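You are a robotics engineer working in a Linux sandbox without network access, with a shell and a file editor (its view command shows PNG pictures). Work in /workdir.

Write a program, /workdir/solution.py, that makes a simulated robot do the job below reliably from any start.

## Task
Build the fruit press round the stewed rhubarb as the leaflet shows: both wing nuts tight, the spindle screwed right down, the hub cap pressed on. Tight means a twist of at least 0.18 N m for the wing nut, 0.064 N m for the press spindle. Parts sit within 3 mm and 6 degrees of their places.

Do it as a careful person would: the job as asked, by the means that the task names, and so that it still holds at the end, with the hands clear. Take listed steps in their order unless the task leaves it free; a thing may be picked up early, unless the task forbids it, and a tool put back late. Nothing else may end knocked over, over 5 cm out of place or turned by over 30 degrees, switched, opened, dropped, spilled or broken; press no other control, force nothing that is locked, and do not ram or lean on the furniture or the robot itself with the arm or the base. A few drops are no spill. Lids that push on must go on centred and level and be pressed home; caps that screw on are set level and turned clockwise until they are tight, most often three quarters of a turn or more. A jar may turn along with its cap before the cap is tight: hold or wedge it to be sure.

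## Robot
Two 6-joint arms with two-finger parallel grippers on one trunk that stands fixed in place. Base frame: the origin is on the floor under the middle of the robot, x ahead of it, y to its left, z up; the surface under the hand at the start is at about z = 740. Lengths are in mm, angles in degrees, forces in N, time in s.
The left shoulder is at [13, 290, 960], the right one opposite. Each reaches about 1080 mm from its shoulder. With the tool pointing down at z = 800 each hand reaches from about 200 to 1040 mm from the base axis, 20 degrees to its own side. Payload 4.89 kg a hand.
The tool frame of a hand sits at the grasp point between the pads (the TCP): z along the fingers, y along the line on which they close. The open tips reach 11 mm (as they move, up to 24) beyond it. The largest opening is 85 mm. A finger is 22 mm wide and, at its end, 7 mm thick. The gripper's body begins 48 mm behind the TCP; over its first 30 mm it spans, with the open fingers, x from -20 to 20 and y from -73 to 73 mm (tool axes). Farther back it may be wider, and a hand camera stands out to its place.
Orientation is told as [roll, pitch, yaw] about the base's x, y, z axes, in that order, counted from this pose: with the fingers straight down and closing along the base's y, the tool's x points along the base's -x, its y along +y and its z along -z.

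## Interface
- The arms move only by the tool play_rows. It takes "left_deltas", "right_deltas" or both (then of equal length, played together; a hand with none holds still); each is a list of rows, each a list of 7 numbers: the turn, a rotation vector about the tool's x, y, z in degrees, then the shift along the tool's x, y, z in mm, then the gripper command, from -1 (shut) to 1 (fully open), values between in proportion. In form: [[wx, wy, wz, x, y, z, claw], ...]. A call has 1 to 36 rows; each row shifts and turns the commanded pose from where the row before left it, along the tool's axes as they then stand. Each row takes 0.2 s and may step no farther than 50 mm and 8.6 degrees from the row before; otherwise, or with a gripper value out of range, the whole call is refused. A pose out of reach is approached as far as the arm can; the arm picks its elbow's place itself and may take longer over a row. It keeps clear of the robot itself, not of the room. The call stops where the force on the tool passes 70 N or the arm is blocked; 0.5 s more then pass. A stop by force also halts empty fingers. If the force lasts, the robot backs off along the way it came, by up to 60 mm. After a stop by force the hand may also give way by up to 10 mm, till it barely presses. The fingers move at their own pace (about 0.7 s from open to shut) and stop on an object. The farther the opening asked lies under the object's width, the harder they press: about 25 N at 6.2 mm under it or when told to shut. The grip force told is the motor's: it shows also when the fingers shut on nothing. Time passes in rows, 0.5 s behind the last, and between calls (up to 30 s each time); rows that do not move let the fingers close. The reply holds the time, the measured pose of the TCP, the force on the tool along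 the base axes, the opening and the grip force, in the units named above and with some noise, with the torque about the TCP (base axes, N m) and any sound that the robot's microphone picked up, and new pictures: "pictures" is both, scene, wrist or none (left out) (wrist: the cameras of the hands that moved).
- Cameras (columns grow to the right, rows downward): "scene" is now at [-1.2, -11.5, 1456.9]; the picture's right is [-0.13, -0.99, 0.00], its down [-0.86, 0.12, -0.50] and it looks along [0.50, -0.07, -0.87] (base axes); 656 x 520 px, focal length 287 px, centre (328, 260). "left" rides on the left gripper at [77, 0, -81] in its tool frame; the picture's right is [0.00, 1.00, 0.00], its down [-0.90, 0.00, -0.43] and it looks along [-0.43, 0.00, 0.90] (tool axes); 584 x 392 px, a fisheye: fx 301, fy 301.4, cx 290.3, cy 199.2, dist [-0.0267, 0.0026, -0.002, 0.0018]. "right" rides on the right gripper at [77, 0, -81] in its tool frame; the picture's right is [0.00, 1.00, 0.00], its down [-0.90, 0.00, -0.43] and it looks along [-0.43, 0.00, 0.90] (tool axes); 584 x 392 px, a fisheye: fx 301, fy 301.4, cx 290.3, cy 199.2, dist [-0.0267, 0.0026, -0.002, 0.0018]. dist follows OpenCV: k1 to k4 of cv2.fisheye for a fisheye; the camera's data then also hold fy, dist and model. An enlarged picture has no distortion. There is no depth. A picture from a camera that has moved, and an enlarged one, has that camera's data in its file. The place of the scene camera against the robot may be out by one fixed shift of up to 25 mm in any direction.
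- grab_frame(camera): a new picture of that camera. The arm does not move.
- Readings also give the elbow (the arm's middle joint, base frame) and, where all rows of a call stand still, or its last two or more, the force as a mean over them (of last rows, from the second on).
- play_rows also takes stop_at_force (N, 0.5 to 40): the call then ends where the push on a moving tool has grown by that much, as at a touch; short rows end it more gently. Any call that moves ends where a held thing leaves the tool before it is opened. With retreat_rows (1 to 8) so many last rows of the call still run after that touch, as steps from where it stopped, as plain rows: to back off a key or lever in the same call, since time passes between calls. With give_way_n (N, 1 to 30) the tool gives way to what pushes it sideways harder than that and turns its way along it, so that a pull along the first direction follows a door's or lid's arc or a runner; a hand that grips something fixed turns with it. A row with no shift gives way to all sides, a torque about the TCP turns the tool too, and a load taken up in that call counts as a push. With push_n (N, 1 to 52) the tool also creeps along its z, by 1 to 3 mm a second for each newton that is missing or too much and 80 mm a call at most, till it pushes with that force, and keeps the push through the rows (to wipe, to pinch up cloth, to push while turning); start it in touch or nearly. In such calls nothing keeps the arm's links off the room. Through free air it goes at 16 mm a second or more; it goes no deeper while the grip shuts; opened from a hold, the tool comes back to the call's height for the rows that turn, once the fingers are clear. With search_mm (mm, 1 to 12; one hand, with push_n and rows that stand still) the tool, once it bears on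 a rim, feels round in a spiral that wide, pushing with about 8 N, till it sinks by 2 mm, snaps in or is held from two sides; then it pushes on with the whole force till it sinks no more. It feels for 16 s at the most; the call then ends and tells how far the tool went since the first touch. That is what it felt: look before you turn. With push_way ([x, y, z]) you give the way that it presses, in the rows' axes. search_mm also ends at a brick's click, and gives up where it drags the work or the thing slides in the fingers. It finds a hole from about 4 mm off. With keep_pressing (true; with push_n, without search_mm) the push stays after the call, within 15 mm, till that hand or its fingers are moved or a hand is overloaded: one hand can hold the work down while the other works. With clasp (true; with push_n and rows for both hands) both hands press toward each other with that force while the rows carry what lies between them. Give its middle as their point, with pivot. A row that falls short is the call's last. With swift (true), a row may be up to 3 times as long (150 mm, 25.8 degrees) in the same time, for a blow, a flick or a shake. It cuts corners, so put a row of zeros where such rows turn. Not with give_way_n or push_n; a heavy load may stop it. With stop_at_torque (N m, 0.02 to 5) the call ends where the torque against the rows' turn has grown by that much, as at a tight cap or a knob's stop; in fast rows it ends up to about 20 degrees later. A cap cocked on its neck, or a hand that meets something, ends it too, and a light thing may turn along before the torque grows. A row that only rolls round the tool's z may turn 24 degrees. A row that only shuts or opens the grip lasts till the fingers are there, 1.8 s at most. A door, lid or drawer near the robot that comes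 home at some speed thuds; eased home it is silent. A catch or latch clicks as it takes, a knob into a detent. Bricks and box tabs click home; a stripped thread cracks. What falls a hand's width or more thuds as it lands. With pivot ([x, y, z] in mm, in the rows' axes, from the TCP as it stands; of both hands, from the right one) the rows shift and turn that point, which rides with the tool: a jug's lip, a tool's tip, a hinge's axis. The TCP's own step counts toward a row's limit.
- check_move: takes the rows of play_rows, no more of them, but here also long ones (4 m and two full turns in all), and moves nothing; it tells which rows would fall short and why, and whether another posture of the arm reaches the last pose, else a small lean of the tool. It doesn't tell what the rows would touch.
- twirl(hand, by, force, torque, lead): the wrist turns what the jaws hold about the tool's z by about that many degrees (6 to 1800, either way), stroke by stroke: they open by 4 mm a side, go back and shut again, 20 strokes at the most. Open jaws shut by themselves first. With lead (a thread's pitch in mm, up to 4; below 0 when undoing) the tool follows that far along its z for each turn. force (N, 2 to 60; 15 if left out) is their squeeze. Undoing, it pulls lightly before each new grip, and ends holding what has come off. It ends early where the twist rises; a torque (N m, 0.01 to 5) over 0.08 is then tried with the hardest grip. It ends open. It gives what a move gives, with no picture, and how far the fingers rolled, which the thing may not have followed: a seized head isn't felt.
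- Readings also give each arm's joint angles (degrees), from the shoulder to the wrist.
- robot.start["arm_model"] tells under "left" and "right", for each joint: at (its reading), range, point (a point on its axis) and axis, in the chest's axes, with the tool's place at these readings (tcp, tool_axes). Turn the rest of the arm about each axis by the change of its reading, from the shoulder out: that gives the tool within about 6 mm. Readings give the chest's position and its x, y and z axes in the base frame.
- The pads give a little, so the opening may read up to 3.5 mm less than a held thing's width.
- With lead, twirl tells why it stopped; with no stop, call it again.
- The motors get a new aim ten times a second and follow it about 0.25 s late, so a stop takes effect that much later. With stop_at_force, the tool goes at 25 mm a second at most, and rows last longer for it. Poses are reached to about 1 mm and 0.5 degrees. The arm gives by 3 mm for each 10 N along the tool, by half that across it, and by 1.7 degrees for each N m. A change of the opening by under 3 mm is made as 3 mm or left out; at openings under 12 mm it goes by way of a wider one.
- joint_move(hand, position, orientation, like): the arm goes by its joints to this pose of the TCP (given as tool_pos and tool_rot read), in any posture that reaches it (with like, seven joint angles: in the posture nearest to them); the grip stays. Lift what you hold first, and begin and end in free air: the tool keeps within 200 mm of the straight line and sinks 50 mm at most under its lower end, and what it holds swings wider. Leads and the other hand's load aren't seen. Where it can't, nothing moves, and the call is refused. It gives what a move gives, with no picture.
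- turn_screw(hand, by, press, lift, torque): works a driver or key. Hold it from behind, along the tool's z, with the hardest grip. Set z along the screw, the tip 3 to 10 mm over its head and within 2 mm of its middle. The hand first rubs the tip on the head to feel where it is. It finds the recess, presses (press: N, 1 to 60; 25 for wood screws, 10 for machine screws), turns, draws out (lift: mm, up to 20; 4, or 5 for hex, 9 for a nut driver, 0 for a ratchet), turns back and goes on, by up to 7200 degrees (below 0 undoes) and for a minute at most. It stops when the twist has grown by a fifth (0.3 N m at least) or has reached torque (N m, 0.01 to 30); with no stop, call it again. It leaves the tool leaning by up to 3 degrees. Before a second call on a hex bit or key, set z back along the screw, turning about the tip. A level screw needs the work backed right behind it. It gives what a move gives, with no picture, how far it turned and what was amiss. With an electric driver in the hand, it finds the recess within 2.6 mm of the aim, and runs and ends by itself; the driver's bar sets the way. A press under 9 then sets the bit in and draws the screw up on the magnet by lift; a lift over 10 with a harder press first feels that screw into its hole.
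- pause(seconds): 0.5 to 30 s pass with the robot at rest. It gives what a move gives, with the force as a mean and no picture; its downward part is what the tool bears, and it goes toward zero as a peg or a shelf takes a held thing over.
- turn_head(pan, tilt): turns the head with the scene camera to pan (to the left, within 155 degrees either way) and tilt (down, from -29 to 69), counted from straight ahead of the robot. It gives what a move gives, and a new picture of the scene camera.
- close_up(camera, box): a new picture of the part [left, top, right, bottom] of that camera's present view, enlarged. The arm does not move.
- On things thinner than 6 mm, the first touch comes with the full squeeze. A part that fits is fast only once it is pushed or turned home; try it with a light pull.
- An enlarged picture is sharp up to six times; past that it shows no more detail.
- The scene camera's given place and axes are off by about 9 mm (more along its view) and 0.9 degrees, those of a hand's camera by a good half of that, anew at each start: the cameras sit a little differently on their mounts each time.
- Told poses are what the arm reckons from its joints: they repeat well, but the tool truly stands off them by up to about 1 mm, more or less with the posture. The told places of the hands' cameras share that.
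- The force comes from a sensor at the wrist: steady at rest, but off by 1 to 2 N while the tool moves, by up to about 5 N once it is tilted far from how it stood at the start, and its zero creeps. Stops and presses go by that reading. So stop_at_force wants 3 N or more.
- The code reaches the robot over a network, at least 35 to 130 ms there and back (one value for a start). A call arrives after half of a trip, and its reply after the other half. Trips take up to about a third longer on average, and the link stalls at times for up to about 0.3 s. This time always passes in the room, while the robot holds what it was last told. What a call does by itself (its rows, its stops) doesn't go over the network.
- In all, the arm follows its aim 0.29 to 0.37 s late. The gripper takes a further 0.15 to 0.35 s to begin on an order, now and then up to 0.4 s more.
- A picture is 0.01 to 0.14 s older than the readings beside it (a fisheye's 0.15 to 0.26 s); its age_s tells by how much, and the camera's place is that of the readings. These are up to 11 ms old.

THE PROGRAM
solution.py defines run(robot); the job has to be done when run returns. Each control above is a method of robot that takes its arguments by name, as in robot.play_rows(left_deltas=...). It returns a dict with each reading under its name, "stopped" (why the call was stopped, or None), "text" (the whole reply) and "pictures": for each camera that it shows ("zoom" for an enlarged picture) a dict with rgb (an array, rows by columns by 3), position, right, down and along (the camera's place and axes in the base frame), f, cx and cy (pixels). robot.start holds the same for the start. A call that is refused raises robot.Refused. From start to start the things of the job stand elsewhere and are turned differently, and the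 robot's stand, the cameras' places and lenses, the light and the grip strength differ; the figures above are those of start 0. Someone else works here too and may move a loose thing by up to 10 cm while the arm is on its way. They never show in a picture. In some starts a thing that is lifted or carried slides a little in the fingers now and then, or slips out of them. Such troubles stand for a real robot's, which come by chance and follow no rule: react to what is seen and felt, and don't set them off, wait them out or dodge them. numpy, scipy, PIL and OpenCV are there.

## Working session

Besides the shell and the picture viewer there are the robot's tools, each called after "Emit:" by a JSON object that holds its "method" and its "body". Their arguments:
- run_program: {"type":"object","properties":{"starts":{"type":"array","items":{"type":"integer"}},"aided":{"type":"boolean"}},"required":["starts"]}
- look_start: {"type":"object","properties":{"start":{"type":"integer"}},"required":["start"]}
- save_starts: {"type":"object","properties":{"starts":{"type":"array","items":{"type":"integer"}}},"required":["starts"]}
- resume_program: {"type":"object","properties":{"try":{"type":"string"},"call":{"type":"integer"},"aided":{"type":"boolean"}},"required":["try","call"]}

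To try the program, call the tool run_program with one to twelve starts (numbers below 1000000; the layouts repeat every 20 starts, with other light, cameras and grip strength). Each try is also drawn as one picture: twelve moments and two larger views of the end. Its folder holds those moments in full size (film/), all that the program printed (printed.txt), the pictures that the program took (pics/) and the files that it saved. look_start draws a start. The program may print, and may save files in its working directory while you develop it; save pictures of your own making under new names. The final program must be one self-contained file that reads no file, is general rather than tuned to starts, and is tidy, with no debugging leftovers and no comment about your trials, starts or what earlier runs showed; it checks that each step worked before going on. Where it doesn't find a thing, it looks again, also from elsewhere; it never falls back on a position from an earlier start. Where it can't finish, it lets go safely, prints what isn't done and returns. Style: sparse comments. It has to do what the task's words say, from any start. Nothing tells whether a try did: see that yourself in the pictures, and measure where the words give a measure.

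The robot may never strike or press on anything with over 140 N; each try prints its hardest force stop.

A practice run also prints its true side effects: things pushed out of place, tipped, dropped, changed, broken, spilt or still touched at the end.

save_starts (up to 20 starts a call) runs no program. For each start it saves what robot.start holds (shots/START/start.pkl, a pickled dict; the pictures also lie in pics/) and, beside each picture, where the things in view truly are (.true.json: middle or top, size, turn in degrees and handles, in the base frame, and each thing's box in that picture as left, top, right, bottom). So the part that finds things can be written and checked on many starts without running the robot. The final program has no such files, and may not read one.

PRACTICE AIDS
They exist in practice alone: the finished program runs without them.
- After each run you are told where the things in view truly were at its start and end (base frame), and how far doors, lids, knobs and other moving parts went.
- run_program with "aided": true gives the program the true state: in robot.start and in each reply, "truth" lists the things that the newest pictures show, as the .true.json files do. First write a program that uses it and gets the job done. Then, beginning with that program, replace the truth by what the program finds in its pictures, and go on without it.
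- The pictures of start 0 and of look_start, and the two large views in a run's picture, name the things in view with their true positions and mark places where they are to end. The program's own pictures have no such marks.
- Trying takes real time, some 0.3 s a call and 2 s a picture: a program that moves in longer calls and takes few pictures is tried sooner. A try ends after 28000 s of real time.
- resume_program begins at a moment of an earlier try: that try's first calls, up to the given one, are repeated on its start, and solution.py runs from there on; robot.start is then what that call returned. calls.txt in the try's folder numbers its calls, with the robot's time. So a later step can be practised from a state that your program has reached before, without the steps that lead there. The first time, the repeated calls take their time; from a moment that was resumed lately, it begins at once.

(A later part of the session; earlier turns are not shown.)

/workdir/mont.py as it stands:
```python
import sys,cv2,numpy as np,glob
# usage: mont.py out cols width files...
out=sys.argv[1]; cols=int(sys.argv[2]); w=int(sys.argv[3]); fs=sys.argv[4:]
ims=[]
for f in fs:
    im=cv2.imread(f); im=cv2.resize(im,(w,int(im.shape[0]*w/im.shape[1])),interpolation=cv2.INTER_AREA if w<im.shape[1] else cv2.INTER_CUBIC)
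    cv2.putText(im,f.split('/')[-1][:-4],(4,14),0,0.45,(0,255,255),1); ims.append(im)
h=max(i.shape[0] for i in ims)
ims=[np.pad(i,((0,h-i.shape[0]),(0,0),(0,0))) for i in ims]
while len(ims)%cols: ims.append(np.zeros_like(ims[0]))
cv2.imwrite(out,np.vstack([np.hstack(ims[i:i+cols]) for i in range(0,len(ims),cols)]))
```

Emit:
{"method": "run_program", "body": {"starts": [200,201,202,204,208,209,211,213,215,216,227,230]}}

```text
start 200: the program ran to its end; ended at 999 s after 394 calls; force stops 0; side effects: none; picture: runs/028_start200/film.png
truly, at the start (base frame, mm): juice pan middle [315.0, 165.0, 761.0], turned -90.0 degrees; press basket middle [491.0, 153.0, 786.0], turned -136.0 degrees; half-round board middle [305.0, 299.0, 764.0], turned 0.0 degrees; pressing block middle [375.0, -501.0, 755.0], turned -51.0 degrees; spacer collar middle [242.0, -468.0, 761.0], turned -32.0 degrees; thick washer middle [395.0, -230.0, 758.0], turned -90.0 degrees; half-round board middle [503.0, 315.0, 764.0], turned -82.0 degrees; pressing block middle [226.0, -369.0, 759.0], turned 177.0 degrees; spacer collar middle [295.0, -430.0, 761.0], turned 123.0 degrees; thick washer middle [395.0, -290.0, 758.0], turned -90.0 degrees; pressure pad middle [254.0, -248.0, 756.0], turned 121.0 degrees; cross beam middle [500.0, -60.0, 759.0], turned -90.0 degrees; hand wheel middle [485.0, -340.0, 759.0], turned -90.0 degrees; wing nut middle [361.0, -373.0, 757.0], turned -136.0 degrees; wing nut middle [400.0, -425.0, 760.0], turned -90.0 degrees; press spindle middle [452.0, -212.0, 763.0], turned 49.0 degrees
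truly, at the end (base frame, mm): juice pan middle [315.0, 165.0, 761.0], turned -90.0 degrees; press basket middle [491.0, 153.0, 786.0], turned -136.0 degrees; half-round board middle [305.0, 299.0, 764.0], turned 0.0 degrees; pressing block middle [375.0, -501.0, 755.0], turned -51.0 degrees; spacer collar middle [242.0, -468.0, 761.0], turned -32.0 degrees; thick washer middle [395.0, -230.0, 758.0], turned -90.0 degrees; half-round board middle [503.0, 315.0, 764.0], turned -82.0 degrees; pressing block middle [226.0, -369.0, 759.0], turned 177.0 degrees; spacer collar middle [295.0, -430.0, 761.0], turned 123.0 degrees; thick washer middle [395.0, -290.0, 758.0], turned -90.0 degrees; pressure pad middle [254.0, -248.0, 756.0], turned 121.0 degrees; cross beam middle [500.0, -60.0, 759.0], turned -90.0 degrees; hand wheel middle [485.0, -340.0, 759.0], turned -90.0 degrees; wing nut middle [361.0, -373.0, 757.0], turned -136.0 degrees; wing nut middle [400.0, -425.0, 760.0], turned -90.0 degrees; press spindle middle [452.0, -212.0, 763.0], turned 49.0 degrees
Stopped: looking over the table again does not help
Not fitted: juice pan, basket, half-round board, half-round board, pressing block, pressing block, pressure pad, spacer collar, spacer collar, cross beam, washer, washer, wing nut, wing nut, spindle, hand wheel, hub cap

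start 201: the program ran to its end; ended at 1655 s after 995 calls; force stops 0; side effects: none; picture: runs/028_start201/film.png
truly, at the start (base frame, mm): juice pan middle [415.0, 165.0, 761.0], turned -90.0 degrees; press basket middle [580.0, 165.0, 786.0], turned -90.0 degrees; half-round board middle [388.0, 302.0, 764.0], turned 137.0 degrees; pressing block middle [409.0, -294.0, 759.0], turned -103.0 degrees; spacer collar middle [541.0, -423.0, 761.0], turned 47.0 degrees; thick washer middle [495.0, -230.0, 758.0], turned -90.0 degrees; half-round board middle [603.0, 314.0, 764.0], turned -177.0 degrees; pressing block middle [369.0, -453.0, 759.0], turned 172.0 degrees; spacer collar middle [455.0, -425.0, 761.0], turned -94.0 degrees; thick washer middle [495.0, -290.0, 758.0], turned -90.0 degrees; pressure pad middle [411.0, -366.0, 756.0], turned -88.0 degrees; cross beam middle [600.0, -60.0, 759.0], turned -90.0 degrees; hand wheel middle [585.0, -340.0, 759.0], turned -90.0 degrees; wing nut middle [507.0, -366.0, 757.0], turned -44.0 degrees; wing nut middle [452.0, -485.0, 748.0], turned 21.0 degrees; press spindle middle [557.0, -263.0, 764.0], turned 94.0 degrees
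truly, at the end (base frame, mm): juice pan middle [439.0, -61.0, 785.0], turned -29.0 degrees; press basket middle [440.0, -60.0, 814.0], turned -130.0 degrees; half-round board middle [463.0, -60.0, 837.0], turned -89.0 degrees; pressing block middle [439.0, -39.0, 863.0], turned -90.0 degrees; spacer collar middle [439.0, -161.0, 887.0], turned 77.0 degrees; thick washer middle [440.0, 40.0, 920.0], turned -60.0 degrees; half-round board middle [417.0, -61.0, 837.0], turned 90.0 degrees; pressing block middle [438.0, -80.0, 863.0], turned -90.0 degrees; spacer collar middle [440.0, 40.0, 887.0], turned -33.0 degrees; thick washer middle [439.0, -160.0, 920.0], turned -75.0 degrees; pressure pad middle [440.0, -59.0, 880.0], turned -28.0 degrees; cross beam middle [440.0, -60.0, 909.0], turned -90.0 degrees; hand wheel middle [440.0, -60.0, 964.0], turned -30.0 degrees; wing nut middle [440.0, 40.0, 933.0], turned 59.0 degrees; wing nut middle [440.0, -160.0, 933.0], turned 38.0 degrees; press spindle middle [440.0, -60.0, 936.0], turned 106.0 degrees

start 202: the program ran to its end; ended at 1755 s after 1020 calls; force stops 1, the hardest at 70 N; side effects: none; picture: runs/028_start202/film.png
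truly, at the start (base frame, mm): juice pan middle [300.0, 209.0, 761.0], turned -173.0 degrees; press basket middle [480.0, 215.0, 786.0], turned -90.0 degrees; half-round board middle [305.0, 348.0, 764.0], turned 0.0 degrees; pressing block middle [227.0, 9.0, 759.0], turned 3.0 degrees; spacer collar middle [224.0, -323.0, 761.0], turned -37.0 degrees; thick washer middle [395.0, -180.0, 758.0], turned -90.0 degrees; half-round board middle [529.0, 346.0, 764.0], turned -93.0 degrees; pressing block middle [326.0, -281.0, 759.0], turned 178.0 degrees; spacer collar middle [240.0, -373.0, 761.0], turned -123.0 degrees; thick washer middle [395.0, -240.0, 758.0], turned -90.0 degrees; pressure pad middle [367.0, -451.0, 747.0], turned 0.0 degrees; cross beam middle [500.0, -10.0, 759.0], turned -90.0 degrees; hand wheel middle [485.0, -290.0, 759.0], turned -90.0 degrees; wing nut middle [279.0, -248.0, 757.0], turned -12.0 degrees; wing nut middle [292.0, -431.0, 748.0], turned 78.0 degrees; press spindle middle [490.0, -190.0, 797.0], turned -90.0 degrees
truly, at the end (base frame, mm): juice pan middle [340.0, -11.0, 785.0], turned 149.0 degrees; press basket middle [341.0, -11.0, 814.0], turned -110.0 degrees; half-round board middle [365.0, -12.0, 837.0], turned -90.0 degrees; pressing block middle [340.0, 9.0, 863.0], turned -90.0 degrees; spacer collar middle [341.0, 90.0, 887.0], turned 68.0 degrees; thick washer middle [341.0, 89.0, 920.0], turned -60.0 degrees; half-round board middle [316.0, -12.0, 837.0], turned 90.0 degrees; pressing block middle [340.0, -31.0, 863.0], turned -90.0 degrees; thick washer middle [340.0, -110.0, 920.0], turned -75.0 degrees; pressure pad middle [340.0, -10.0, 880.0], turned 74.0 degrees; cross beam middle [340.0, -10.0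, 909.0], turned -90.0 degrees; hand wheel middle [340.0, -10.0, 964.0], turned -90.0 degrees; wing nut middle [340.0, 90.0, 933.0], turned -8.0 degrees; wing nut middle [340.0, -110.0, 933.0], turned 48.0 degrees; press spindle middle [340.0, -10.0, 936.0], turned -59.0 degrees; hub cap middle [340.0, -10.0, 984.0], turned 1.0 degrees

start 204: the program ran to its end; ended at 1715 s after 983 calls; force stops 0; side effects: none; picture: runs/028_start204/film.png
truly, at the start (base frame, mm): juice pan middle [365.0, 165.0, 761.0], turned -90.0 degrees; press basket middle [530.0, 165.0, 786.0], turned -90.0 degrees; half-round board middle [335.0, 302.0, 764.0], turned -83.0 degrees; pressing block middle [439.0, -492.0, 750.0], turned 96.0 degrees; spacer collar middle [293.0, -493.0, 750.0], turned 3.0 degrees; thick washer middle [445.0, -230.0, 758.0], turned -90.0 degrees; half-round board middle [521.0, 323.0, 764.0], turned -2.0 degrees; pressing block middle [352.0, -243.0, 759.0], turned -48.0 degrees; spacer collar middle [353.0, -420.0, 761.0], turned 118.0 degrees; thick washer middle [445.0, -290.0, 758.0], turned -90.0 degrees; pressure pad middle [335.0, -357.0, 756.0], turned -90.0 degrees; cross beam middle [550.0, -60.0, 759.0], turned -90.0 degrees; hand wheel middle [535.0, -340.0, 759.0], turned -90.0 degrees; wing nut middle [474.0, -415.0, 757.0], turned 162.0 degrees; wing nut middle [516.0, -491.0, 748.0], turned -163.0 degrees; press spindle middle [534.0, -205.0, 764.0], turned -156.0 degrees
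truly, at the end (base frame, mm): juice pan middle [391.0, -60.0, 785.0], turned -150.0 degrees; press basket middle [390.0, -59.0, 814.0], turned -30.0 degrees; half-round board middle [415.0, -60.0, 837.0], turned -90.0 degrees; pressing block middle [391.0, -80.0, 863.0], turned -169.0 degrees; spacer collar middle [391.0, -160.0, 887.0], turned -103.0 degrees; thick washer middle [390.0, 41.0, 920.0], turned -55.0 degrees; half-round board middle [367.0, -60.0, 837.0], turned 90.0 degrees; pressing block middle [390.0, -41.0, 863.0], turned -90.0 degrees; spacer collar middle [390.0, 40.0, 887.0], turned -161.0 degrees; thick washer middle [390.0, -160.0, 920.0], turned -75.0 degrees; pressure pad middle [390.0, -59.0, 880.0], turned -30.0 degrees; cross beam middle [391.0, -60.0, 909.0], turned -90.0 degrees; hand wheel middle [391.0, -60.0, 964.0], turned -30.0 degrees; wing nut middle [390.0, 40.0, 933.0], turned 61.0 degrees; wing nut middle [390.0, -160.0, 933.0], turned 39.0 degrees; press spindle middle [391.0, -60.0, 936.0], turned -3.0 degrees

start 208: the program ran to its end; ended at 1637 s after 982 calls; force stops 0; side effects: none; picture: runs/028_start208/film.png
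truly, at the start (base frame, mm): juice pan middle [415.0, 215.0, 761.0], turned -90.0 degrees; press basket middle [563.0, 184.0, 786.0], turned -85.0 degrees; half-round board middle [408.0, 363.0, 764.0], turned -146.0 degrees; pressing block middle [458.0, -432.0, 757.0], turned 174.0 degrees; spacer collar middle [353.0, -178.0, 761.0], turned -48.0 degrees; thick washer middle [495.0, -180.0, 758.0], turned -90.0 degrees; half-round board middle [621.0, 337.0, 764.0], turned -22.0 degrees; pressing block middle [399.0, -311.0, 759.0], turned 82.0 degrees; spacer collar middle [320.0, -447.0, 750.0], turned -3.0 degrees; thick washer middle [495.0, -240.0, 758.0], turned -90.0 degrees; pressure pad middle [395.0, -413.0, 756.0], turned -18.0 degrees; cross beam middle [600.0, -10.0, 759.0], turned -90.0 degrees; hand wheel middle [585.0, -290.0, 759.0], turned -90.0 degrees; wing nut middle [486.0, -290.0, 757.0], turned 8.0 degrees; wing nut middle [550.0, -444.0, 748.0], turned -109.0 degrees; press spindle middle [590.0, -190.0, 797.0], turned -90.0 degrees
truly, at the end (base frame, mm): juice pan middle [441.0, -10.0, 785.0], turned -152.0 degrees; press basket middle [440.0, -11.0, 814.0], turned -50.0 degrees; half-round board middle [464.0, -10.0, 837.0], turned -90.0 degrees; pressing block middle [440.0, -31.0, 863.0], turned -90.0 degrees; spacer collar middle [440.0, 90.0, 887.0], turned -38.0 degrees; thick washer middle [440.0, 90.0, 920.0], turned -60.0 degrees; half-round board middle [417.0, -10.0, 837.0], turned 90.0 degrees; pressing block middle [440.0, 11.0, 863.0], turned 90.0 degrees; spacer collar middle [440.0, -110.0, 887.0], turned 142.0 degrees; thick washer middle [439.0, -110.0, 920.0], turned -75.0 degrees; pressure pad middle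 [441.0, -10.0, 880.0], turned 26.0 degrees; cross beam middle [440.0, -10.0, 909.0], turned -90.0 degrees; hand wheel middle [440.0, -9.0, 964.0], turned -30.0 degrees; wing nut middle [440.0, 90.0, 933.0], turned 59.0 degrees; wing nut middle [440.0, -110.0, 933.0], turned 39.0 degrees; press spindle middle [440.0, -10.0, 936.0], turned 137.0 degrees

start 209: the program ran to its end; ended at 1609 s after 980 calls; force stops 0; side effects: none; picture: runs/028_start209/film.png
truly, at the start (base frame, mm): juice pan middle [315.0, 115.0, 761.0], turned -90.0 degrees; press basket middle [480.0, 115.0, 786.0], turned -90.0 degrees; half-round board middle [305.0, 249.0, 764.0], turned 0.0 degrees; pressing block middle [244.0, -276.0, 759.0], turned -59.0 degrees; spacer collar middle [227.0, -483.0, 761.0], turned 172.0 degrees; thick washer middle [395.0, -280.0, 758.0], turned -90.0 degrees; half-round board middle [538.0, 222.0, 764.0], turned -171.0 degrees; pressing block middle [307.0, -390.0, 759.0], turned 12.0 degrees; spacer collar middle [417.0, -461.0, 761.0], turned 167.0 degrees; thick washer middle [395.0, -340.0, 758.0], turned -90.0 degrees; pressure pad middle [338.0, -550.0, 747.0], turned -71.0 degrees; cross beam middle [500.0, -110.0, 759.0], turned -90.0 degrees; hand wheel middle [485.0, -390.0, 759.0], turned -90.0 degrees; wing nut middle [370.0, -405.0, 760.0], turned -90.0 degrees; wing nut middle [461.0, -547.0, 748.0], turned 85.0 degrees; press spindle middle [490.0, -290.0, 797.0], turned -90.0 degrees
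truly, at the end (base frame, mm): juice pan middle [340.0, -111.0, 785.0], turned -30.0 degrees; press basket middle [340.0, -111.0, 814.0], turned -70.0 degrees; half-round board middle [365.0, -111.0, 837.0], turned -90.0 degrees; pressing block middle [341.0, -91.0, 863.0], turned -90.0 degrees; spacer collar middle [340.0, -210.0, 887.0], turned -114.0 degrees; thick washer middle [340.0, -11.0, 920.0], turned -45.0 degrees; half-round board middle [317.0, -111.0, 837.0], turned 90.0 degrees; pressing block middle [340.0, -130.0, 863.0], turned 90.0 degrees; spacer collar middle [341.0, -11.0, 887.0], turned -131.0 degrees; thick washer middle [340.0, -210.0, 920.0], turned -75.0 degrees; pressure pad middle [340.0, -111.0, 880.0], turned -86.0 degrees; cross beam middle [340.0, -110.0, 909.0], turned -90.0 degrees; hand wheel middle [340.0, -109.0, 964.0], turned -30.0 degrees; wing nut middle [341.0, -10.0, 933.0], turned 58.0 degrees; wing nut middle [340.0, -210.0, 933.0], turned 29.0 degrees; press spindle middle [340.0, -110.0, 936.0], turned -51.0 degrees

start 211: the program ran to its end; ended at 1747 s after 1000 calls; force stops 0; side effects: none; picture: runs/028_start211/film.png
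truly, at the start (base frame, mm): juice pan middle [315.0, 215.0, 761.0], turned -90.0 degrees; press basket middle [480.0, 215.0, 786.0], turned -90.0 degrees; half-round board middle [286.0, 367.0, 764.0], turned -81.0 degrees; pressing block middle [222.0, -176.0, 759.0], turned 74.0 degrees; spacer collar middle [234.0, -386.0, 761.0], turned -122.0 degrees; thick washer middle [395.0, -180.0, 758.0], turned -90.0 degrees; half-round board middle [435.0, 348.0, 764.0], turned 0.0 degrees; pressing block middle [221.0, -444.0, 750.0], turned -85.0 degrees; spacer collar middle [328.0, -409.0, 761.0], turned -115.0 degrees; thick washer middle [395.0, -240.0, 758.0], turned -90.0 degrees; pressure pad middle [396.0, -432.0, 753.0], turned -25.0 degrees; cross beam middle [500.0, -10.0, 759.0], turned -90.0 degrees; hand wheel middle [485.0, -290.0, 759.0], turned -90.0 degrees; wing nut middle [393.0, -301.0, 757.0], turned 83.0 degrees; wing nut middle [289.0, -414.0, 757.0], turned -74.0 degrees; press spindle middle [450.0, -205.0, 764.0], turned 115.0 degrees
truly, at the end (base frame, mm): juice pan middle [341.0, -10.0, 785.0], turned -150.0 degrees; press basket middle [341.0, -10.0, 814.0], turned -30.0 degrees; half-round board middle [317.0, -10.0, 837.0], turned 90.0 degrees; pressing block middle [340.0, 10.0, 863.0], turned 90.0 degrees; spacer collar middle [340.0, 90.0, 887.0], turned 12.0 degrees; thick washer middle [340.0, 90.0, 920.0], turned -60.0 degrees; half-round board middle [364.0, -10.0, 837.0], turned -90.0 degrees; pressing block middle [340.0, -31.0, 863.0], turned 139.0 degrees; spacer collar middle [339.0, -110.0, 887.0], turned -56.0 degrees; thick washer middle [339.0, -110.0, 920.0], turned -75.0 degrees; pressure pad middle [340.0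, -9.0, 880.0], turned 20.0 degrees; cross beam middle [340.0, -10.0, 909.0], turned -90.0 degrees; hand wheel middle [340.0, -10.0, 964.0], turned -90.0 degrees; wing nut middle [340.0, 90.0, 933.0], turned -10.0 degrees; wing nut middle [340.0, -110.0, 933.0], turned 50.0 degrees; press spindle middle [340.0, -10.0, 936.0], turned 35.0 degrees

start 213: the program ran to its end; ended at 1707 s after 1021 calls; force stops 0; side effects: none; picture: runs/028_start213/film.png
truly, at the start (base frame, mm): juice pan middle [382.0, 209.0, 761.0], turned -85.0 degrees; press basket middle [580.0, 215.0, 786.0], turned -90.0 degrees; half-round board middle [405.0, 348.0, 764.0], turned 0.0 degrees; pressing block middle [326.0, -215.0, 759.0], turned -116.0 degrees; spacer collar middle [480.0, -309.0, 761.0], turned -69.0 degrees; thick washer middle [495.0, -180.0, 758.0], turned -90.0 degrees; half-round board middle [569.0, 342.0, 764.0], turned 38.0 degrees; pressing block middle [599.0, -445.0, 750.0], turned 80.0 degrees; spacer collar middle [333.0, -339.0, 761.0], turned 58.0 degrees; thick washer middle [495.0, -240.0, 758.0], turned -90.0 degrees; pressure pad middle [414.0, -439.0, 752.0], turned 34.0 degrees; cross beam middle [597.0, 19.0, 759.0], turned 98.0 degrees; hand wheel middle [585.0, -290.0, 759.0], turned -90.0 degrees; wing nut middle [387.0, -327.0, 757.0], turned 125.0 degrees; wing nut middle [493.0, -365.0, 757.0], turned -107.0 degrees; press spindle middle [542.0, -206.0, 764.0], turned 65.0 degrees
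truly, at the end (base frame, mm): juice pan middle [440.0, -11.0, 785.0], turned -151.0 degrees; press basket middle [441.0, -11.0, 814.0], turned -130.0 degrees; half-round board middle [464.0, -11.0, 837.0], turned -90.0 degrees; pressing block middle [440.0, 10.0, 863.0], turned -90.0 degrees; spacer collar middle [440.0, 89.0, 887.0], turned -23.0 degrees; thick washer middle [440.0, 90.0, 920.0], turned -75.0 degrees; half-round board middle [416.0, -10.0, 837.0], turned 90.0 degrees; pressing block middle [440.0, -30.0, 863.0], turned 90.0 degrees; spacer collar middle [440.0, -110.0, 887.0], turned 102.0 degrees; thick washer middle [440.0, -110.0, 920.0], turned -90.0 degrees; pressure pad middle [440.0, -10.0, 880.0], turned 109.0 degrees; cross beam middle [440.0, -10.0, 909.0], turned 90.0 degrees; hand wheel middle [441.0, -10.0, 964.0], turned -90.0 degrees; wing nut middle [440.0, 90.0, 933.0], turned 62.0 degrees; wing nut middle [440.0, -110.0, 933.0], turned 40.0 degrees; press spindle middle [440.0, -10.0, 936.0], turned 19.0 degrees

start 215: the program ran to its end; ended at 1788 s after 1079 calls; force stops 0; side effects: none; picture: runs/028_start215/film.png
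truly, at the start (base frame, mm): juice pan middle [335.0, 232.0, 761.0], turned -177.0 degrees; press basket middle [561.0, 179.0, 786.0], turned -180.0 degrees; half-round board middle [468.0, 357.0, 764.0], turned -102.0 degrees; pressing block middle [277.0, -183.0, 759.0], turned 35.0 degrees; spacer collar middle [301.0, -379.0, 761.0], turned 95.0 degrees; thick washer middle [445.0, -180.0, 758.0], turned -90.0 degrees; half-round board middle [577.0, 344.0, 764.0], turned -19.0 degrees; pressing block middle [292.0, -283.0, 759.0], turned -65.0 degrees; spacer collar middle [490.0, -181.0, 761.0], turned -179.0 degrees; thick washer middle [445.0, -240.0, 758.0], turned -90.0 degrees; pressure pad middle [493.0, -450.0, 747.0], turned 145.0 degrees; cross beam middle [509.0, -38.0, 759.0], turned 89.0 degrees; hand wheel middle [535.0, -290.0, 759.0], turned -90.0 degrees; wing nut middle [412.0, -261.0, 757.0], turned -91.0 degrees; wing nut middle [463.0, -363.0, 757.0], turned -121.0 degrees; press spindle middle [558.0, -103.0, 764.0], turned -105.0 degrees
truly, at the end (base frame, mm): juice pan middle [390.0, -10.0, 785.0], turned 90.0 degrees; press basket middle [390.0, -11.0, 814.0], turned 170.0 degrees; half-round board middle [413.0, -10.0, 837.0], turned -89.0 degrees; pressing block middle [389.0, 9.0, 863.0], turned 90.0 degrees; spacer collar middle [390.0, -110.0, 887.0], turned 141.0 degrees; thick washer middle [390.0, 90.0, 920.0], turned -60.0 degrees; half-round board middle [368.0, -11.0, 837.0], turned 90.0 degrees; pressing block middle [390.0, -30.0, 863.0], turned 90.0 degrees; spacer collar middle [390.0, 90.0, 887.0], turned -149.0 degrees; thick washer middle [390.0, -109.0, 920.0], turned -75.0 degrees; pressure pad middle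 [390.0, -9.0, 880.0], turned -155.0 degrees; cross beam middle [390.0, -11.0, 909.0], turned 90.0 degrees; hand wheel middle [390.0, -10.0, 964.0], turned -89.0 degrees; wing nut middle [390.0, 90.0, 933.0], turned -121.0 degrees; wing nut middle [390.0, -110.0, 933.0], turned -42.0 degrees; press spindle middle [390.0, -11.0, 936.0], turned -9.0 degrees

start 216: the program ran to its end; ended at 1663 s after 987 calls; force stops 0; side effects: none; picture: runs/028_start216/film.png
truly, at the start (base frame, mm): juice pan middle [315.0, 165.0, 761.0], turned -90.0 degrees; press basket middle [480.0, 165.0, 786.0], turned -90.0 degrees; half-round board middle [295.0, 297.0, 764.0], turned -9.0 degrees; pressing block middle [224.0, -71.0, 759.0], turned 175.0 degrees; spacer collar middle [489.0, -490.0, 750.0], turned -3.0 degrees; thick washer middle [395.0, -230.0, 758.0], turned -90.0 degrees; half-round board middle [495.0, 288.0, 764.0], turned 75.0 degrees; pressing block middle [295.0, -290.0, 759.0], turned -90.0 degrees; spacer collar middle [326.0, -366.0, 761.0], turned 72.0 degrees; thick washer middle [395.0, -290.0, 758.0], turned -90.0 degrees; pressure pad middle [236.0, -454.0, 756.0], turned 37.0 degrees; cross beam middle [500.0, -60.0, 759.0], turned -90.0 degrees; hand wheel middle [485.0, -340.0, 759.0], turned -90.0 degrees; wing nut middle [400.0, -393.0, 757.0], turned 18.0 degrees; wing nut middle [369.0, -492.0, 748.0], turned -173.0 degrees; press spindle middle [452.0, -249.0, 764.0], turned 100.0 degrees
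truly, at the end (base frame, mm): juice pan middle [341.0, -60.0, 785.0], turned -150.0 degrees; press basket middle [340.0, -60.0, 814.0], turned -30.0 degrees; half-round board middle [363.0, -61.0, 837.0], turned -90.0 degrees; pressing block middle [339.0, -40.0, 863.0], turned 90.0 degrees; spacer collar middle [340.0, -161.0, 887.0], turned 159.0 degrees; thick washer middle [340.0, 40.0, 920.0], turned -61.0 degrees; half-round board middle [316.0, -60.0, 837.0], turned 90.0 degrees; pressing block middle [340.0, -80.0, 863.0], turned -90.0 degrees; spacer collar middle [341.0, 40.0, 887.0], turned 132.0 degrees; thick washer middle [339.0, -160.0, 920.0], turned -76.0 degrees; pressure pad middle [339.0, -60.0, 880.0], turned 38.0 degrees; cross beam middle [341.0, -59.0, 909.0], turned -90.0 degrees; hand wheel middle [340.0, -60.0, 964.0], turned -86.0 degrees; wing nut middle [340.0, 40.0, 933.0], turned 59.0 degrees; wing nut middle [340.0, -160.0, 933.0], turned 43.0 degrees; press spindle middle [341.0, -59.0, 936.0], turned 115.0 degrees

start 227: the program ran to its end; ended at 2027 s after 1261 calls; force stops 0; side effects: none; picture: runs/028_start227/film.png
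truly, at the start (base frame, mm): juice pan middle [303.0, 216.0, 761.0], turned -172.0 degrees; press basket middle [480.0, 215.0, 786.0], turned -90.0 degrees; half-round board middle [382.0, 362.0, 764.0], turned -142.0 degrees; pressing block middle [319.0, -232.0, 759.0], turned 109.0 degrees; spacer collar middle [201.0, -138.0, 750.0], turned -90.0 degrees; thick washer middle [395.0, -180.0, 758.0], turned -90.0 degrees; half-round board middle [493.0, 334.0, 764.0], turned 118.0 degrees; pressing block middle [271.0, -419.0, 759.0], turned -90.0 degrees; spacer collar middle [357.0, -347.0, 761.0], turned 92.0 degrees; thick washer middle [395.0, -240.0, 758.0], turned -90.0 degrees; pressure pad middle [226.0, -256.0, 756.0], turned -155.0 degrees; cross beam middle [504.0, 17.0, 759.0], turned -111.0 degrees; hand wheel middle [514.0, -311.0, 759.0], turned -161.0 degrees; wing nut middle [409.0, -323.0, 757.0], turned -42.0 degrees; wing nut middle [341.0, -444.0, 748.0], turned -90.0 degrees; press spindle middle [482.0, -233.0, 764.0], turned -17.0 degrees
truly, at the end (base frame, mm): juice pan middle [340.0, -10.0, 785.0], turned 149.0 degrees; press basket middle [342.0, -11.0, 814.0], turned -150.0 degrees; half-round board middle [364.0, -11.0, 837.0], turned -90.0 degrees; pressing block middle [339.0, 11.0, 863.0], turned 90.0 degrees; spacer collar middle [340.0, 90.0, 887.0], turned 24.0 degrees; thick washer middle [340.0, 90.0, 920.0], turned -58.0 degrees; half-round board middle [317.0, -10.0, 837.0], turned 90.0 degrees; pressing block middle [339.0, -30.0, 863.0], turned 90.0 degrees; spacer collar middle [340.0, -110.0, 887.0], turned 137.0 degrees; thick washer middle [340.0, -110.0, 920.0], turned 90.0 degrees; pressure pad middle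 [340.0, -10.0, 880.0], turned -110.0 degrees; cross beam middle [340.0, -9.0, 909.0], turned -90.0 degrees; hand wheel middle [341.0, -9.0, 964.0], turned -151.0 degrees; wing nut middle [340.0, 90.0, 933.0], turned 69.0 degrees; wing nut middle [340.0, -110.0, 933.0], turned 50.0 degrees; press spindle middle [340.0, -9.0, 936.0], turned 8.0 degrees

start 230: the program ran to its end; ended at 1728 s after 987 calls; force stops 0; side effects: none; picture: runs/028_start230/film.png
truly, at the start (base frame, mm): juice pan middle [365.0, 215.0, 761.0], turned -90.0 degrees; press basket middle [530.0, 215.0, 786.0], turned -90.0 degrees; half-round board middle [344.0, 346.0, 764.0], turned -24.0 degrees; pressing block middle [346.0, -314.0, 759.0], turned 102.0 degrees; spacer collar middle [365.0, -445.0, 750.0], turned 2.0 degrees; thick washer middle [445.0, -180.0, 758.0], turned -90.0 degrees; half-round board middle [556.0, 359.0, 764.0], turned 20.0 degrees; pressing block middle [309.0, -396.0, 759.0], turned 167.0 degrees; spacer collar middle [320.0, -224.0, 761.0], turned -55.0 degrees; thick washer middle [445.0, -240.0, 758.0], turned -90.0 degrees; pressure pad middle [549.0, -393.0, 756.0], turned -47.0 degrees; cross beam middle [550.0, -10.0, 759.0], turned -90.0 degrees; hand wheel middle [535.0, -290.0, 759.0], turned -90.0 degrees; wing nut middle [445.0, -297.0, 757.0], turned -157.0 degrees; wing nut middle [417.0, -425.0, 748.0], turned 155.0 degrees; press spindle middle [492.0, -179.0, 764.0], turned 67.0 degrees
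truly, at the end (base frame, mm): juice pan middle [390.0, -10.0, 785.0], turned -30.0 degrees; press basket middle [391.0, -9.0, 814.0], turned -130.0 degrees; half-round board middle [414.0, -9.0, 837.0], turned -89.0 degrees; pressing block middle [389.0, 11.0, 863.0], turned 90.0 degrees; thick washer middle [391.0, 91.0, 920.0], turned -60.0 degrees; half-round board middle [368.0, -9.0, 837.0], turned 90.0 degrees; pressing block middle [389.0, -29.0, 863.0], turned -90.0 degrees; spacer collar middle [391.0, 90.0, 887.0], turned -25.0 degrees; thick washer middle [390.0, -110.0, 920.0], turned -75.0 degrees; pressure pad middle [391.0, -10.0, 880.0], turned -1.0 degrees; cross beam middle [390.0, -9.0, 909.0], turned -90.0 degrees; hand wheel middle [390.0, -9.0, 964.0], turned -30.0 degrees; wing nut middle [390.0, 90.0, 933.0], turned 60.0 degrees; wing nut middle [390.0, -110.0, 933.0], turned 48.0 degrees; press spindle middle [390.0, -9.0, 936.0], turned -105.0 degrees; hub cap middle [390.0, -9.0, 984.0], turned -89.0 degrees
```

```bash
cd /workdir; ls runs/028_start200 ; ls runs/028_start200/pics | head -50; head -90 runs/028_start200/calls.txt | cut -c1-170
```

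```text
calls.txt
film
film.png
pics
printed.txt
solution.py
000_left.json
000_left.png
000_right.json
000_right.png
000_scene.json
000_scene.png
006_scene.json
006_scene.png
011_zoom.json
011_zoom.png
015_zoom.json
015_zoom.png
019_zoom.json
019_zoom.png
022_zoom.json
022_zoom.png
026_zoom.json
026_zoom.png
034_zoom.json
034_zoom.png
037_zoom.json
037_zoom.png
041_zoom.json
041_zoom.png
044_zoom.json
044_zoom.png
048_zoom.json
048_zoom.png
051_zoom.json
051_zoom.png
055_zoom.json
055_zoom.png
058_zoom.json
058_zoom.png
062_zoom.json
062_zoom.png
069_zoom.json
069_zoom.png
073_zoom.json
073_zoom.png
078_zoom.json
078_zoom.png
082_zoom.json
082_zoom.png
086_zoom.json
086_zoom.png
089_zoom.json
089_zoom.png
096_zoom.json
096_zoom.png
1 0.1 s check_move
2 4.5 s play_rows
3 4.6 s check_move
4 8.5 s play_rows
5 8.6 s grab_frame
6 11.2 s check_move
7 15.5 s play_rows
8 17.6 s play_rows
9 17.7 s close_up
10 18.1 s check_move
11 21.4 s play_rows
12 21.5 s close_up
13 21.7 s check_move
14 27.0 s play_rows
15 27.1 s close_up
16 27.3 s check_move
17 30.2 s play_rows
18 30.4 s close_up
19 30.6 s check_move
20 33.9 s play_rows
21 34.0 s close_up
22 34.6 s check_move
23 39.7 s play_rows
24 39.9 s check_move
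25 43.2 s play_rows
26 45.9 s play_rows
27 46.0 s close_up
28 46.4 s check_move
29 49.7 s play_rows
30 49.8 s close_up
31 50.1 s check_move
32 55.4 s play_rows
33 55.5 s close_up
34 55.7 s check_move
35 58.6 s play_rows
36 58.7 s close_up
37 58.9 s check_move
38 62.2 s play_rows
39 62.3 s close_up
40 62.9 s check_move
41 65.8 s play_rows
42 65.9 s close_up
43 66.2 s check_move
44 68.7 s play_rows
45 68.8 s close_up
46 69.0 s check_move
47 71.9 s play_rows
48 72.0 s close_up
49 72.3 s check_move
50 74.6 s play_rows
51 74.7 s close_up
52 74.9 s check_move
53 79.2 s play_rows
54 79.4 s check_move
55 82.8 s play_rows
56 85.5 s play_rows
57 85.5 s close_up
58 85.8 s check_move
59 88.3 s play_rows
60 88.4 s close_up
61 118.5 s check_move
62 120.8 s play_rows
63 122.5 s play_rows
64 122.6 s close_up
65 123.1 s check_move
66 125.6 s play_rows
67 125.7 s close_up
68 130.7 s check_move
69 133.6 s play_rows
70 133.7 s close_up
71 134.1 s check_move
72 136.4 s play_rows
73 136.5 s close_up
74 136.7 s check_move
75 141.2 s play_rows
76 141.5 s check_move
77 144.8 s play_rows
78 147.5 s play_rows
79 147.6 s close_up
80 148.0 s check_move
81 150.3 s play_rows
82 150.4 s close_up
83 150.9 s check_move
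84 154.2 s play_rows
85 154.4 s check_move
86 157.5 s play_rows
87 157.6 s close_up
88 157.9 s check_move
89 160.4 s play_rows
90 160.5 s close_up
```

View /workdir/runs/028_start200/film.png

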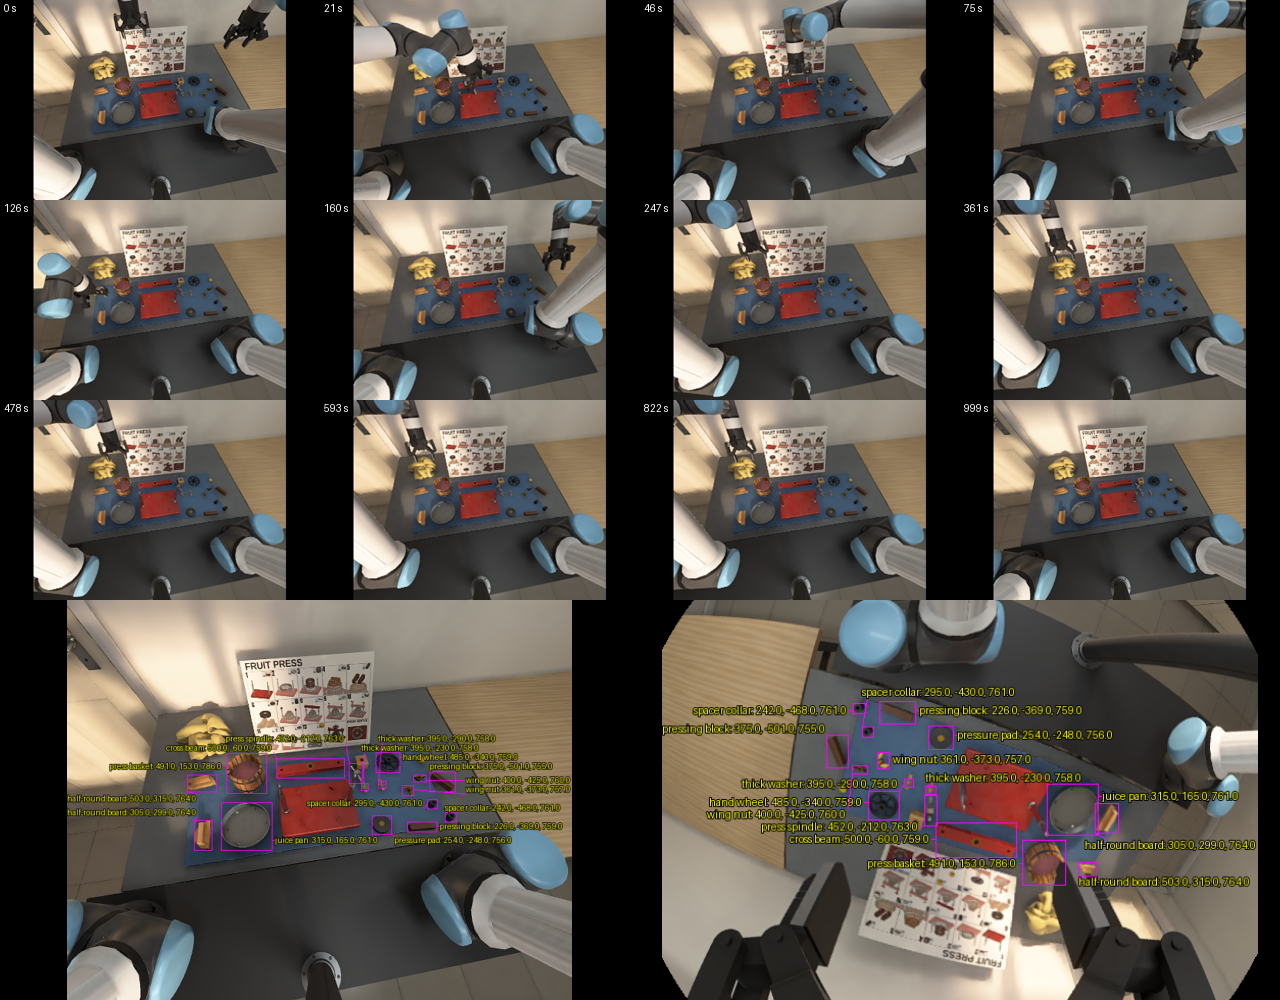

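```bash
cd /workdir && grep -h "calibrated" runs/027_start*/log.txt | cut -c1-200; head -30 runs/027_start190/log.txt | cut -c1-170; for r in 019 020 021 026 027; do echo $r $(for d in runs/${r}_*; do sed -n '1,/SURVEY/p' $d/log.txt | grep -c stop_at_force; done); done; cat runs/028_start200/pics/069_zoom.json
```

```text
   33.5   20 calibrated left [639.5 -60.7 748.8] tilt 0.2 yaw -90.1 mount [5.1 0.  6.3] [0.3 0.1 0.3] ['0.95', '0.94', '0.96', '0.87', '0.79']
   61.2   37 calibrated right [639.8 -60.3 749.5] tilt 0.1 yaw -90.0 mount [ 9.2 -5.1 -6.4] [-0.4 -0.2  0.1] ['0.96', '0.96', '0.95', '0.85', '0.75']
   34.5   21 calibrated left [439.8 -60.4 748.8] tilt 0.1 yaw -90.0 mount [ 2.3 -1.3  6.9] [0.2 0.8 0. ] ['0.96', '0.94', '0.97', '0.94', '0.82']
   62.9   39 calibrated right [439.7 -60.1 749.1] tilt 0.1 yaw -90.0 mount [ 5.2  4.5 -5.8] [-0.2 -0.1 -0.1] ['0.97', '0.98', '0.95', '0.81', '0.92']
   35.5   21 calibrated left [489.9  39.1 749.6] tilt 0.1 yaw -90.2 mount [ 4.9 -3.   4.1] [-0.2  0.1  0.2] ['0.95', '0.94', '0.95', '0.89', '0.82']
   64.8   39 calibrated right [489.8  39.2 749.8] tilt 0.1 yaw -90.1 mount [ 0.2 -4.  -2. ] [-0.7  0.7 -0.2] ['0.89', '0.96', '0.94', '0.69', '0.83']
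   34.9   21 calibrated left [340.5  -9.9 749.9] tilt 0.1 yaw -89.9 mount [-0.8 -5.9  1.5] [-0.3  0.4 -0.7] ['0.95', '0.97', '0.98', '0.86', '0.81']
   63.2   39 calibrated right [340.4 -10.2 749.3] tilt 0.0 yaw -90.0 mount [-0.2  2.1  0.9] [ 0.   0.2 -0.3] ['0.94', '0.97', '0.92', '0.73', '0.94']
   34.8   21 calibrated left [388.8 -10.4 748.6] tilt 0.2 yaw -90.0 mount [ 1.1 -0.4 -1.6] [-0.7  0.1 -0.2] ['0.97', '0.94', '0.98', '0.90', '0.64']
   63.2   39 calibrated right [389.5  -9.7 749.4] tilt 0.1 yaw -89.9 mount [ 8.4 -2.  -8.7] [-0.4  0.3  0.5] ['0.91', '0.97', '0.94', '0.84', '0.86']
   34.9   21 calibrated left [ 339.8 -109.9  749.3] tilt 0.1 yaw -89.9 mount [ 7.7 -2.4 -4.5] [0.1 0.5 0.1] ['0.95', '0.95', '0.99', '0.81', '0.79']
   64.1   39 calibrated right [ 339.9 -109.7  749.2] tilt 0.0 yaw -89.9 mount [-3.6  0.1  2.3] [-0.2  0.2 -0.1] ['0.96', '0.97', '0.97', '0.86', '0.88']
   36.5   21 calibrated left [ 390.4 -109.9  749.7] tilt 0.0 yaw -89.8 mount [2.2 0.4 2. ] [-0.2 -0.2 -0.3] ['0.95', '0.94', '0.97', '0.58', '0.74']
   66.4   39 calibrated right [ 389.8 -110.4  749.1] tilt 0.1 yaw -90.0 mount [ 5.6 -3.1 -0.2] [-0.3  0.3 -0. ] ['0.96', '0.97', '0.93', '0.72', '0.93']
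   35.9   21 calibrated left [489.  -60.7 749. ] tilt 0.1 yaw -90.0 mount [ 0.7 -3.4  2.9] [-0.3  0.4  0.5] ['0.94', '0.94', '0.95', '0.91', '0.81']
   65.3   39 calibrated right [489.6 -59.7 749.3] tilt 0.1 yaw -90.0 mount [ 2.7 -2.5 -9. ] [-0.2  0.5  0.5] ['0.97', '0.97', '0.97', '0.88', '0.95']
   34.0   21 calibrated left [439.8  -9.7 748.9] tilt 0.1 yaw -90.0 mount [-5.3  2.4 -3.7] [ 0.   0.6 -0.2] ['0.94', '0.93', '0.96', '0.93', '0.61']
   62.2   39 calibrated right [439.   -9.3 748.5] tilt 0.1 yaw -90.0 mount [ 1.8 -1.2  2.4] [0.1 0.2 0.3] ['0.93', '0.97', '0.96', '0.69', '0.83']
   35.7   21 calibrated left [389.6 -60.2 748.8] tilt 0.1 yaw -90.0 mount [ 0.9 -3.4  6.8] [-0.2  0.1 -0.4] ['0.95', '0.92', '0.94', '0.94', '0.82']
   65.3   39 calibrated right [388.7 -61.  748.3] tilt 0.1 yaw -90.0 mount [ 6.5 -2.7 -6. ] [ 0.  -0.6 -0.3] ['0.94', '0.97', '0.95', '0.85', '0.94']
   35.9   21 calibrated left [ 339.3 -110.2  749.4] tilt 0.1 yaw -90.0 mount [ 3.9 -2.2  0.8] [-0.  -0.4 -0.2] ['0.96', '0.96', '0.96', '0.66', '0.67']
   65.3   39 calibrated right [ 340.3 -109.8  749.6] tilt 0.0 yaw -90.0 mount [-3.8 -1.4  4.1] [ 0.5 -0.1 -0.3] ['0.94', '0.97', '0.97', '0.86', '0.96']
   37.0   21 calibrated left [390.2 -60.  749. ] tilt 0.1 yaw -90.0 mount [-6.2 -6.6  3.7] [-0.3 -0.3 -0.4] ['0.95', '0.93', '0.95', '0.86', '0.78']
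   67.1   39 calibrated right [389.6 -59.4 749.1] tilt 0.1 yaw -89.9 mount [ 2.5 -4.7 -5.1] [ 0.4  0.5 -0.4] ['0.95', '0.97', '0.95', '0.73', '0.96']
    4.7    2      . l 19 {} [149.1, 244.3, 1416.4] [0.0, -0.1, -19.8] F [0.0, -0.2, 0.2] T [0.04, 0.01, 0.0] gap 85.3 0.1  
    9.4    4      . r 19 {} [149.5, -245.2, 1417.5] [0.1, -0.1, 20.0] F [-0.9, -0.3, -0.3] T [0.06, -0.12, 0.01] gap 85.3 0.0  
   16.2    7      . l 16 {} [412.4, 9.5, 1112.0] [0.3, 25.5, 0.0] F [0.6, -0.7, 0.5] T [0.1, 0.06, -0.06] gap 85.3 0.1  
   18.5    8      . l 8 {} [412.8, 9.5, 951.9] [0.3, 25.5, 0.0] F [0.9, -0.9, 0.6] T [0.11, 0.07, -0.03] gap 85.3 0.1  
   22.3   11      . l 13 {} [392.5, -9.8, 973.4] [-0.1, 15.5, 59.9] F [0.0, -0.2, 0.3] T [0.07, 0.04, 0.01] gap 85.3 0.2  
   28.0   14      . l 23 {} [383.6, 8.0, 972.2] [0.2, 5.7, -74.9] F [0.7, -0.3, 0.1] T [0.04, 0.08, 0.0] gap 85.3 0.0  
   31.2   17      . l 11 {} [372.4, 95.1, 984.9] [-0.2, -9.4, -29.8] F [-0.1, -0.3, 0.3] T [0.07, -0.01, 0.03] gap 85.3 0.1  
   34.8   20      . l 13 {} [373.2, -124.4, 984.9] [0.2, -9.5, 29.9] F [-0.2, 0.5, -0.2] T [-0.06, -0.03, 0.0] gap 85.3 0.1  
   34.8   21 calibrated left [388.8 -10.4 748.6] tilt 0.2 yaw -90.0 mount [ 1.1 -0.4 -1.6] [-0.7  0.1 -0.2] ['0.97', '0.94', '0.98', '0.90', '0.64']
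   40.2   23      . l 19 {} [148.9, 244.4, 1416.8] [-0.2, 0.0, -19.9] F [-0.2, -0.4, -0.2] T [0.08, -0.02, 0.01] gap 85.3 0.1  
   44.3   25      . r 16 {} [423.7, -10.2, 1112.7] [-0.1, 25.4, 0.1] F [-0.1, -0.9, 0.5] T [0.12, -0.04, -0.06] gap 85.3 0.1  
   46.6   26      . r 8 {} [423.0, -9.8, 952.7] [-0.1, 25.4, 0.1] F [0.2, -1.0, -0.5] T [0.16, 0.05, -0.05] gap 85.3 0.1  
   50.5   29      . r 13 {} [398.4, -14.1, 965.5] [-0.2, 15.6, -60.0] F [0.5, 0.0, 0.6] T [0.0, 0.07, 0.03] gap 85.3 0.0  
   56.2   32      . r 23 {} [388.9, -31.0, 963.9] [0.0, 5.5, 75.1] F [0.3, 0.2, -0.2] T [-0.02, 0.04, -0.01] gap 85.3 0.1  
   59.5   35      . r 11 {} [377.0, 81.3, 976.8] [0.1, -9.6, 30.0] F [-0.1, -0.2, -0.2] T [0.03, -0.01, 0.02] gap 85.3 0.2  
   63.2   38      . r 13 {} [379.4, -98.7, 977.1] [0.0, -9.4, -29.8] F [0.1, 0.7, -1.3] T [-0.11, 0.0, -0.03] gap 85.3 0.0  
   63.2   39 calibrated right [389.5  -9.7 749.4] tilt 0.1 yaw -89.9 mount [ 8.4 -2.  -8.7] [-0.4  0.3  0.5] ['0.91', '0.97', '0.94', '0.84', '0.86']
   63.2   39 SURVEY
   67.0   41      . r 11 {} [444.8, -68.1, 963.5] [0.1, 25.5, -0.2] F [-0.2, -1.1, -0.2] T [0.14, -0.03, -0.06] gap 85.3 0.0  
   69.9   44      . r 9 {} [615.1, -68.3, 962.8] [0.1, 25.5, -0.2] F [-0.4, -0.5, -0.4] T [0.07, -0.04, -0.02] gap 85.3 0.1  
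   73.4   47      . r 12 {} [614.7, -358.3, 963.0] [0.3, 25.6, 0.1] F [-0.4, -0.6, 0.0] T [0.09, -0.04, -0.05] gap 85.3 0.1  
   76.3   50      . r 9 {} [444.3, -357.8, 962.8] [0.3, 25.7, 0.1] F [0.1, -0.7, -0.1] T [0.11, 0.03, -0.04] gap 85.3 0.0  
   81.0   53      . r 18 {} [150.4, -245.7, 1417.7] [0.1, -0.2, 20.0] F [-0.2, -0.4, -0.7] T [0.06, -0.01, 0.01] gap 85.3 0.1  
   84.9   55      . l 15 {} [444.6, 262.1, 1122.1] [0.3, 25.6, 0.1] F [0.2, -1.0, 0.3] T [0.12, 0.02, -0.05] gap 85.3 0.0  
   87.4   56      . l 9 {} [443.9, 262.1, 962.7] [0.3, 25.6, 0.1] F [0.7, -1.2, 0.7] T [0.15, 0.05, -0.07] gap 85.3 0.1  
   90.3   59      . l 9 {} [614.1, 261.9, 962.5] [0.3, 25.6, 0.0] F [0.4, -1.1, 0.0] T [0.13, 0.08, -0.06] gap 85.3 0.1  
   90.3   60   found juice pan [364.1 214.5 761.5] tilt 1 yaw -30
   90.3   60   found basket [528.8 214.2 785.4] tilt 0 yaw 10
   90.3   60   found cross beam [549.4  -9.8 759.2] tilt 1 yaw 90
   90.3   60   found hand wheel [ 534.3 -289.5  759.5] tilt 1 yaw 30
019 3 4 4 3 3 3 2 2 4 4 3 4
020 0 0 0 0 0 0 0 0 0 0 0 0
021 0 0 0 0 0 0 0 0 0 0 0 0
026 0 0 0 0 0 0 0 0 0 0 0 0
027 0 0 0 0 0 0 0 0 0 0 0 0
{"position": [363.4, 208.7, 1072.1], "right": [0.0017, 1.0, -0.0008], "down": [1.0, -0.0017, -0.0021], "along": [-0.0021, -0.0008, -1.0], "f": 292.9, "cx": 287.0, "cy": 299.0, "age_s": 0.226}
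```

```bash
cd /workdir && ls runs/028_start200/pics | grep zoom.png | head -20 | tr '\n' ' '; python3 mont.py pics/m.png 3 430 $(ls runs/028_start200/pics/*zoom.png | sed -n '13,18p')
```

```text
011_zoom.png 015_zoom.png 019_zoom.png 022_zoom.png 026_zoom.png 034_zoom.png 037_zoom.png 041_zoom.png 044_zoom.png 048_zoom.png 051_zoom.png 055_zoom.png 058_zoom.png 062_zoom.png 069_zoom.png 073_zoom.png 078_zoom.png 082_zoom.png 086_zoom.png 089_zoom.png 
```

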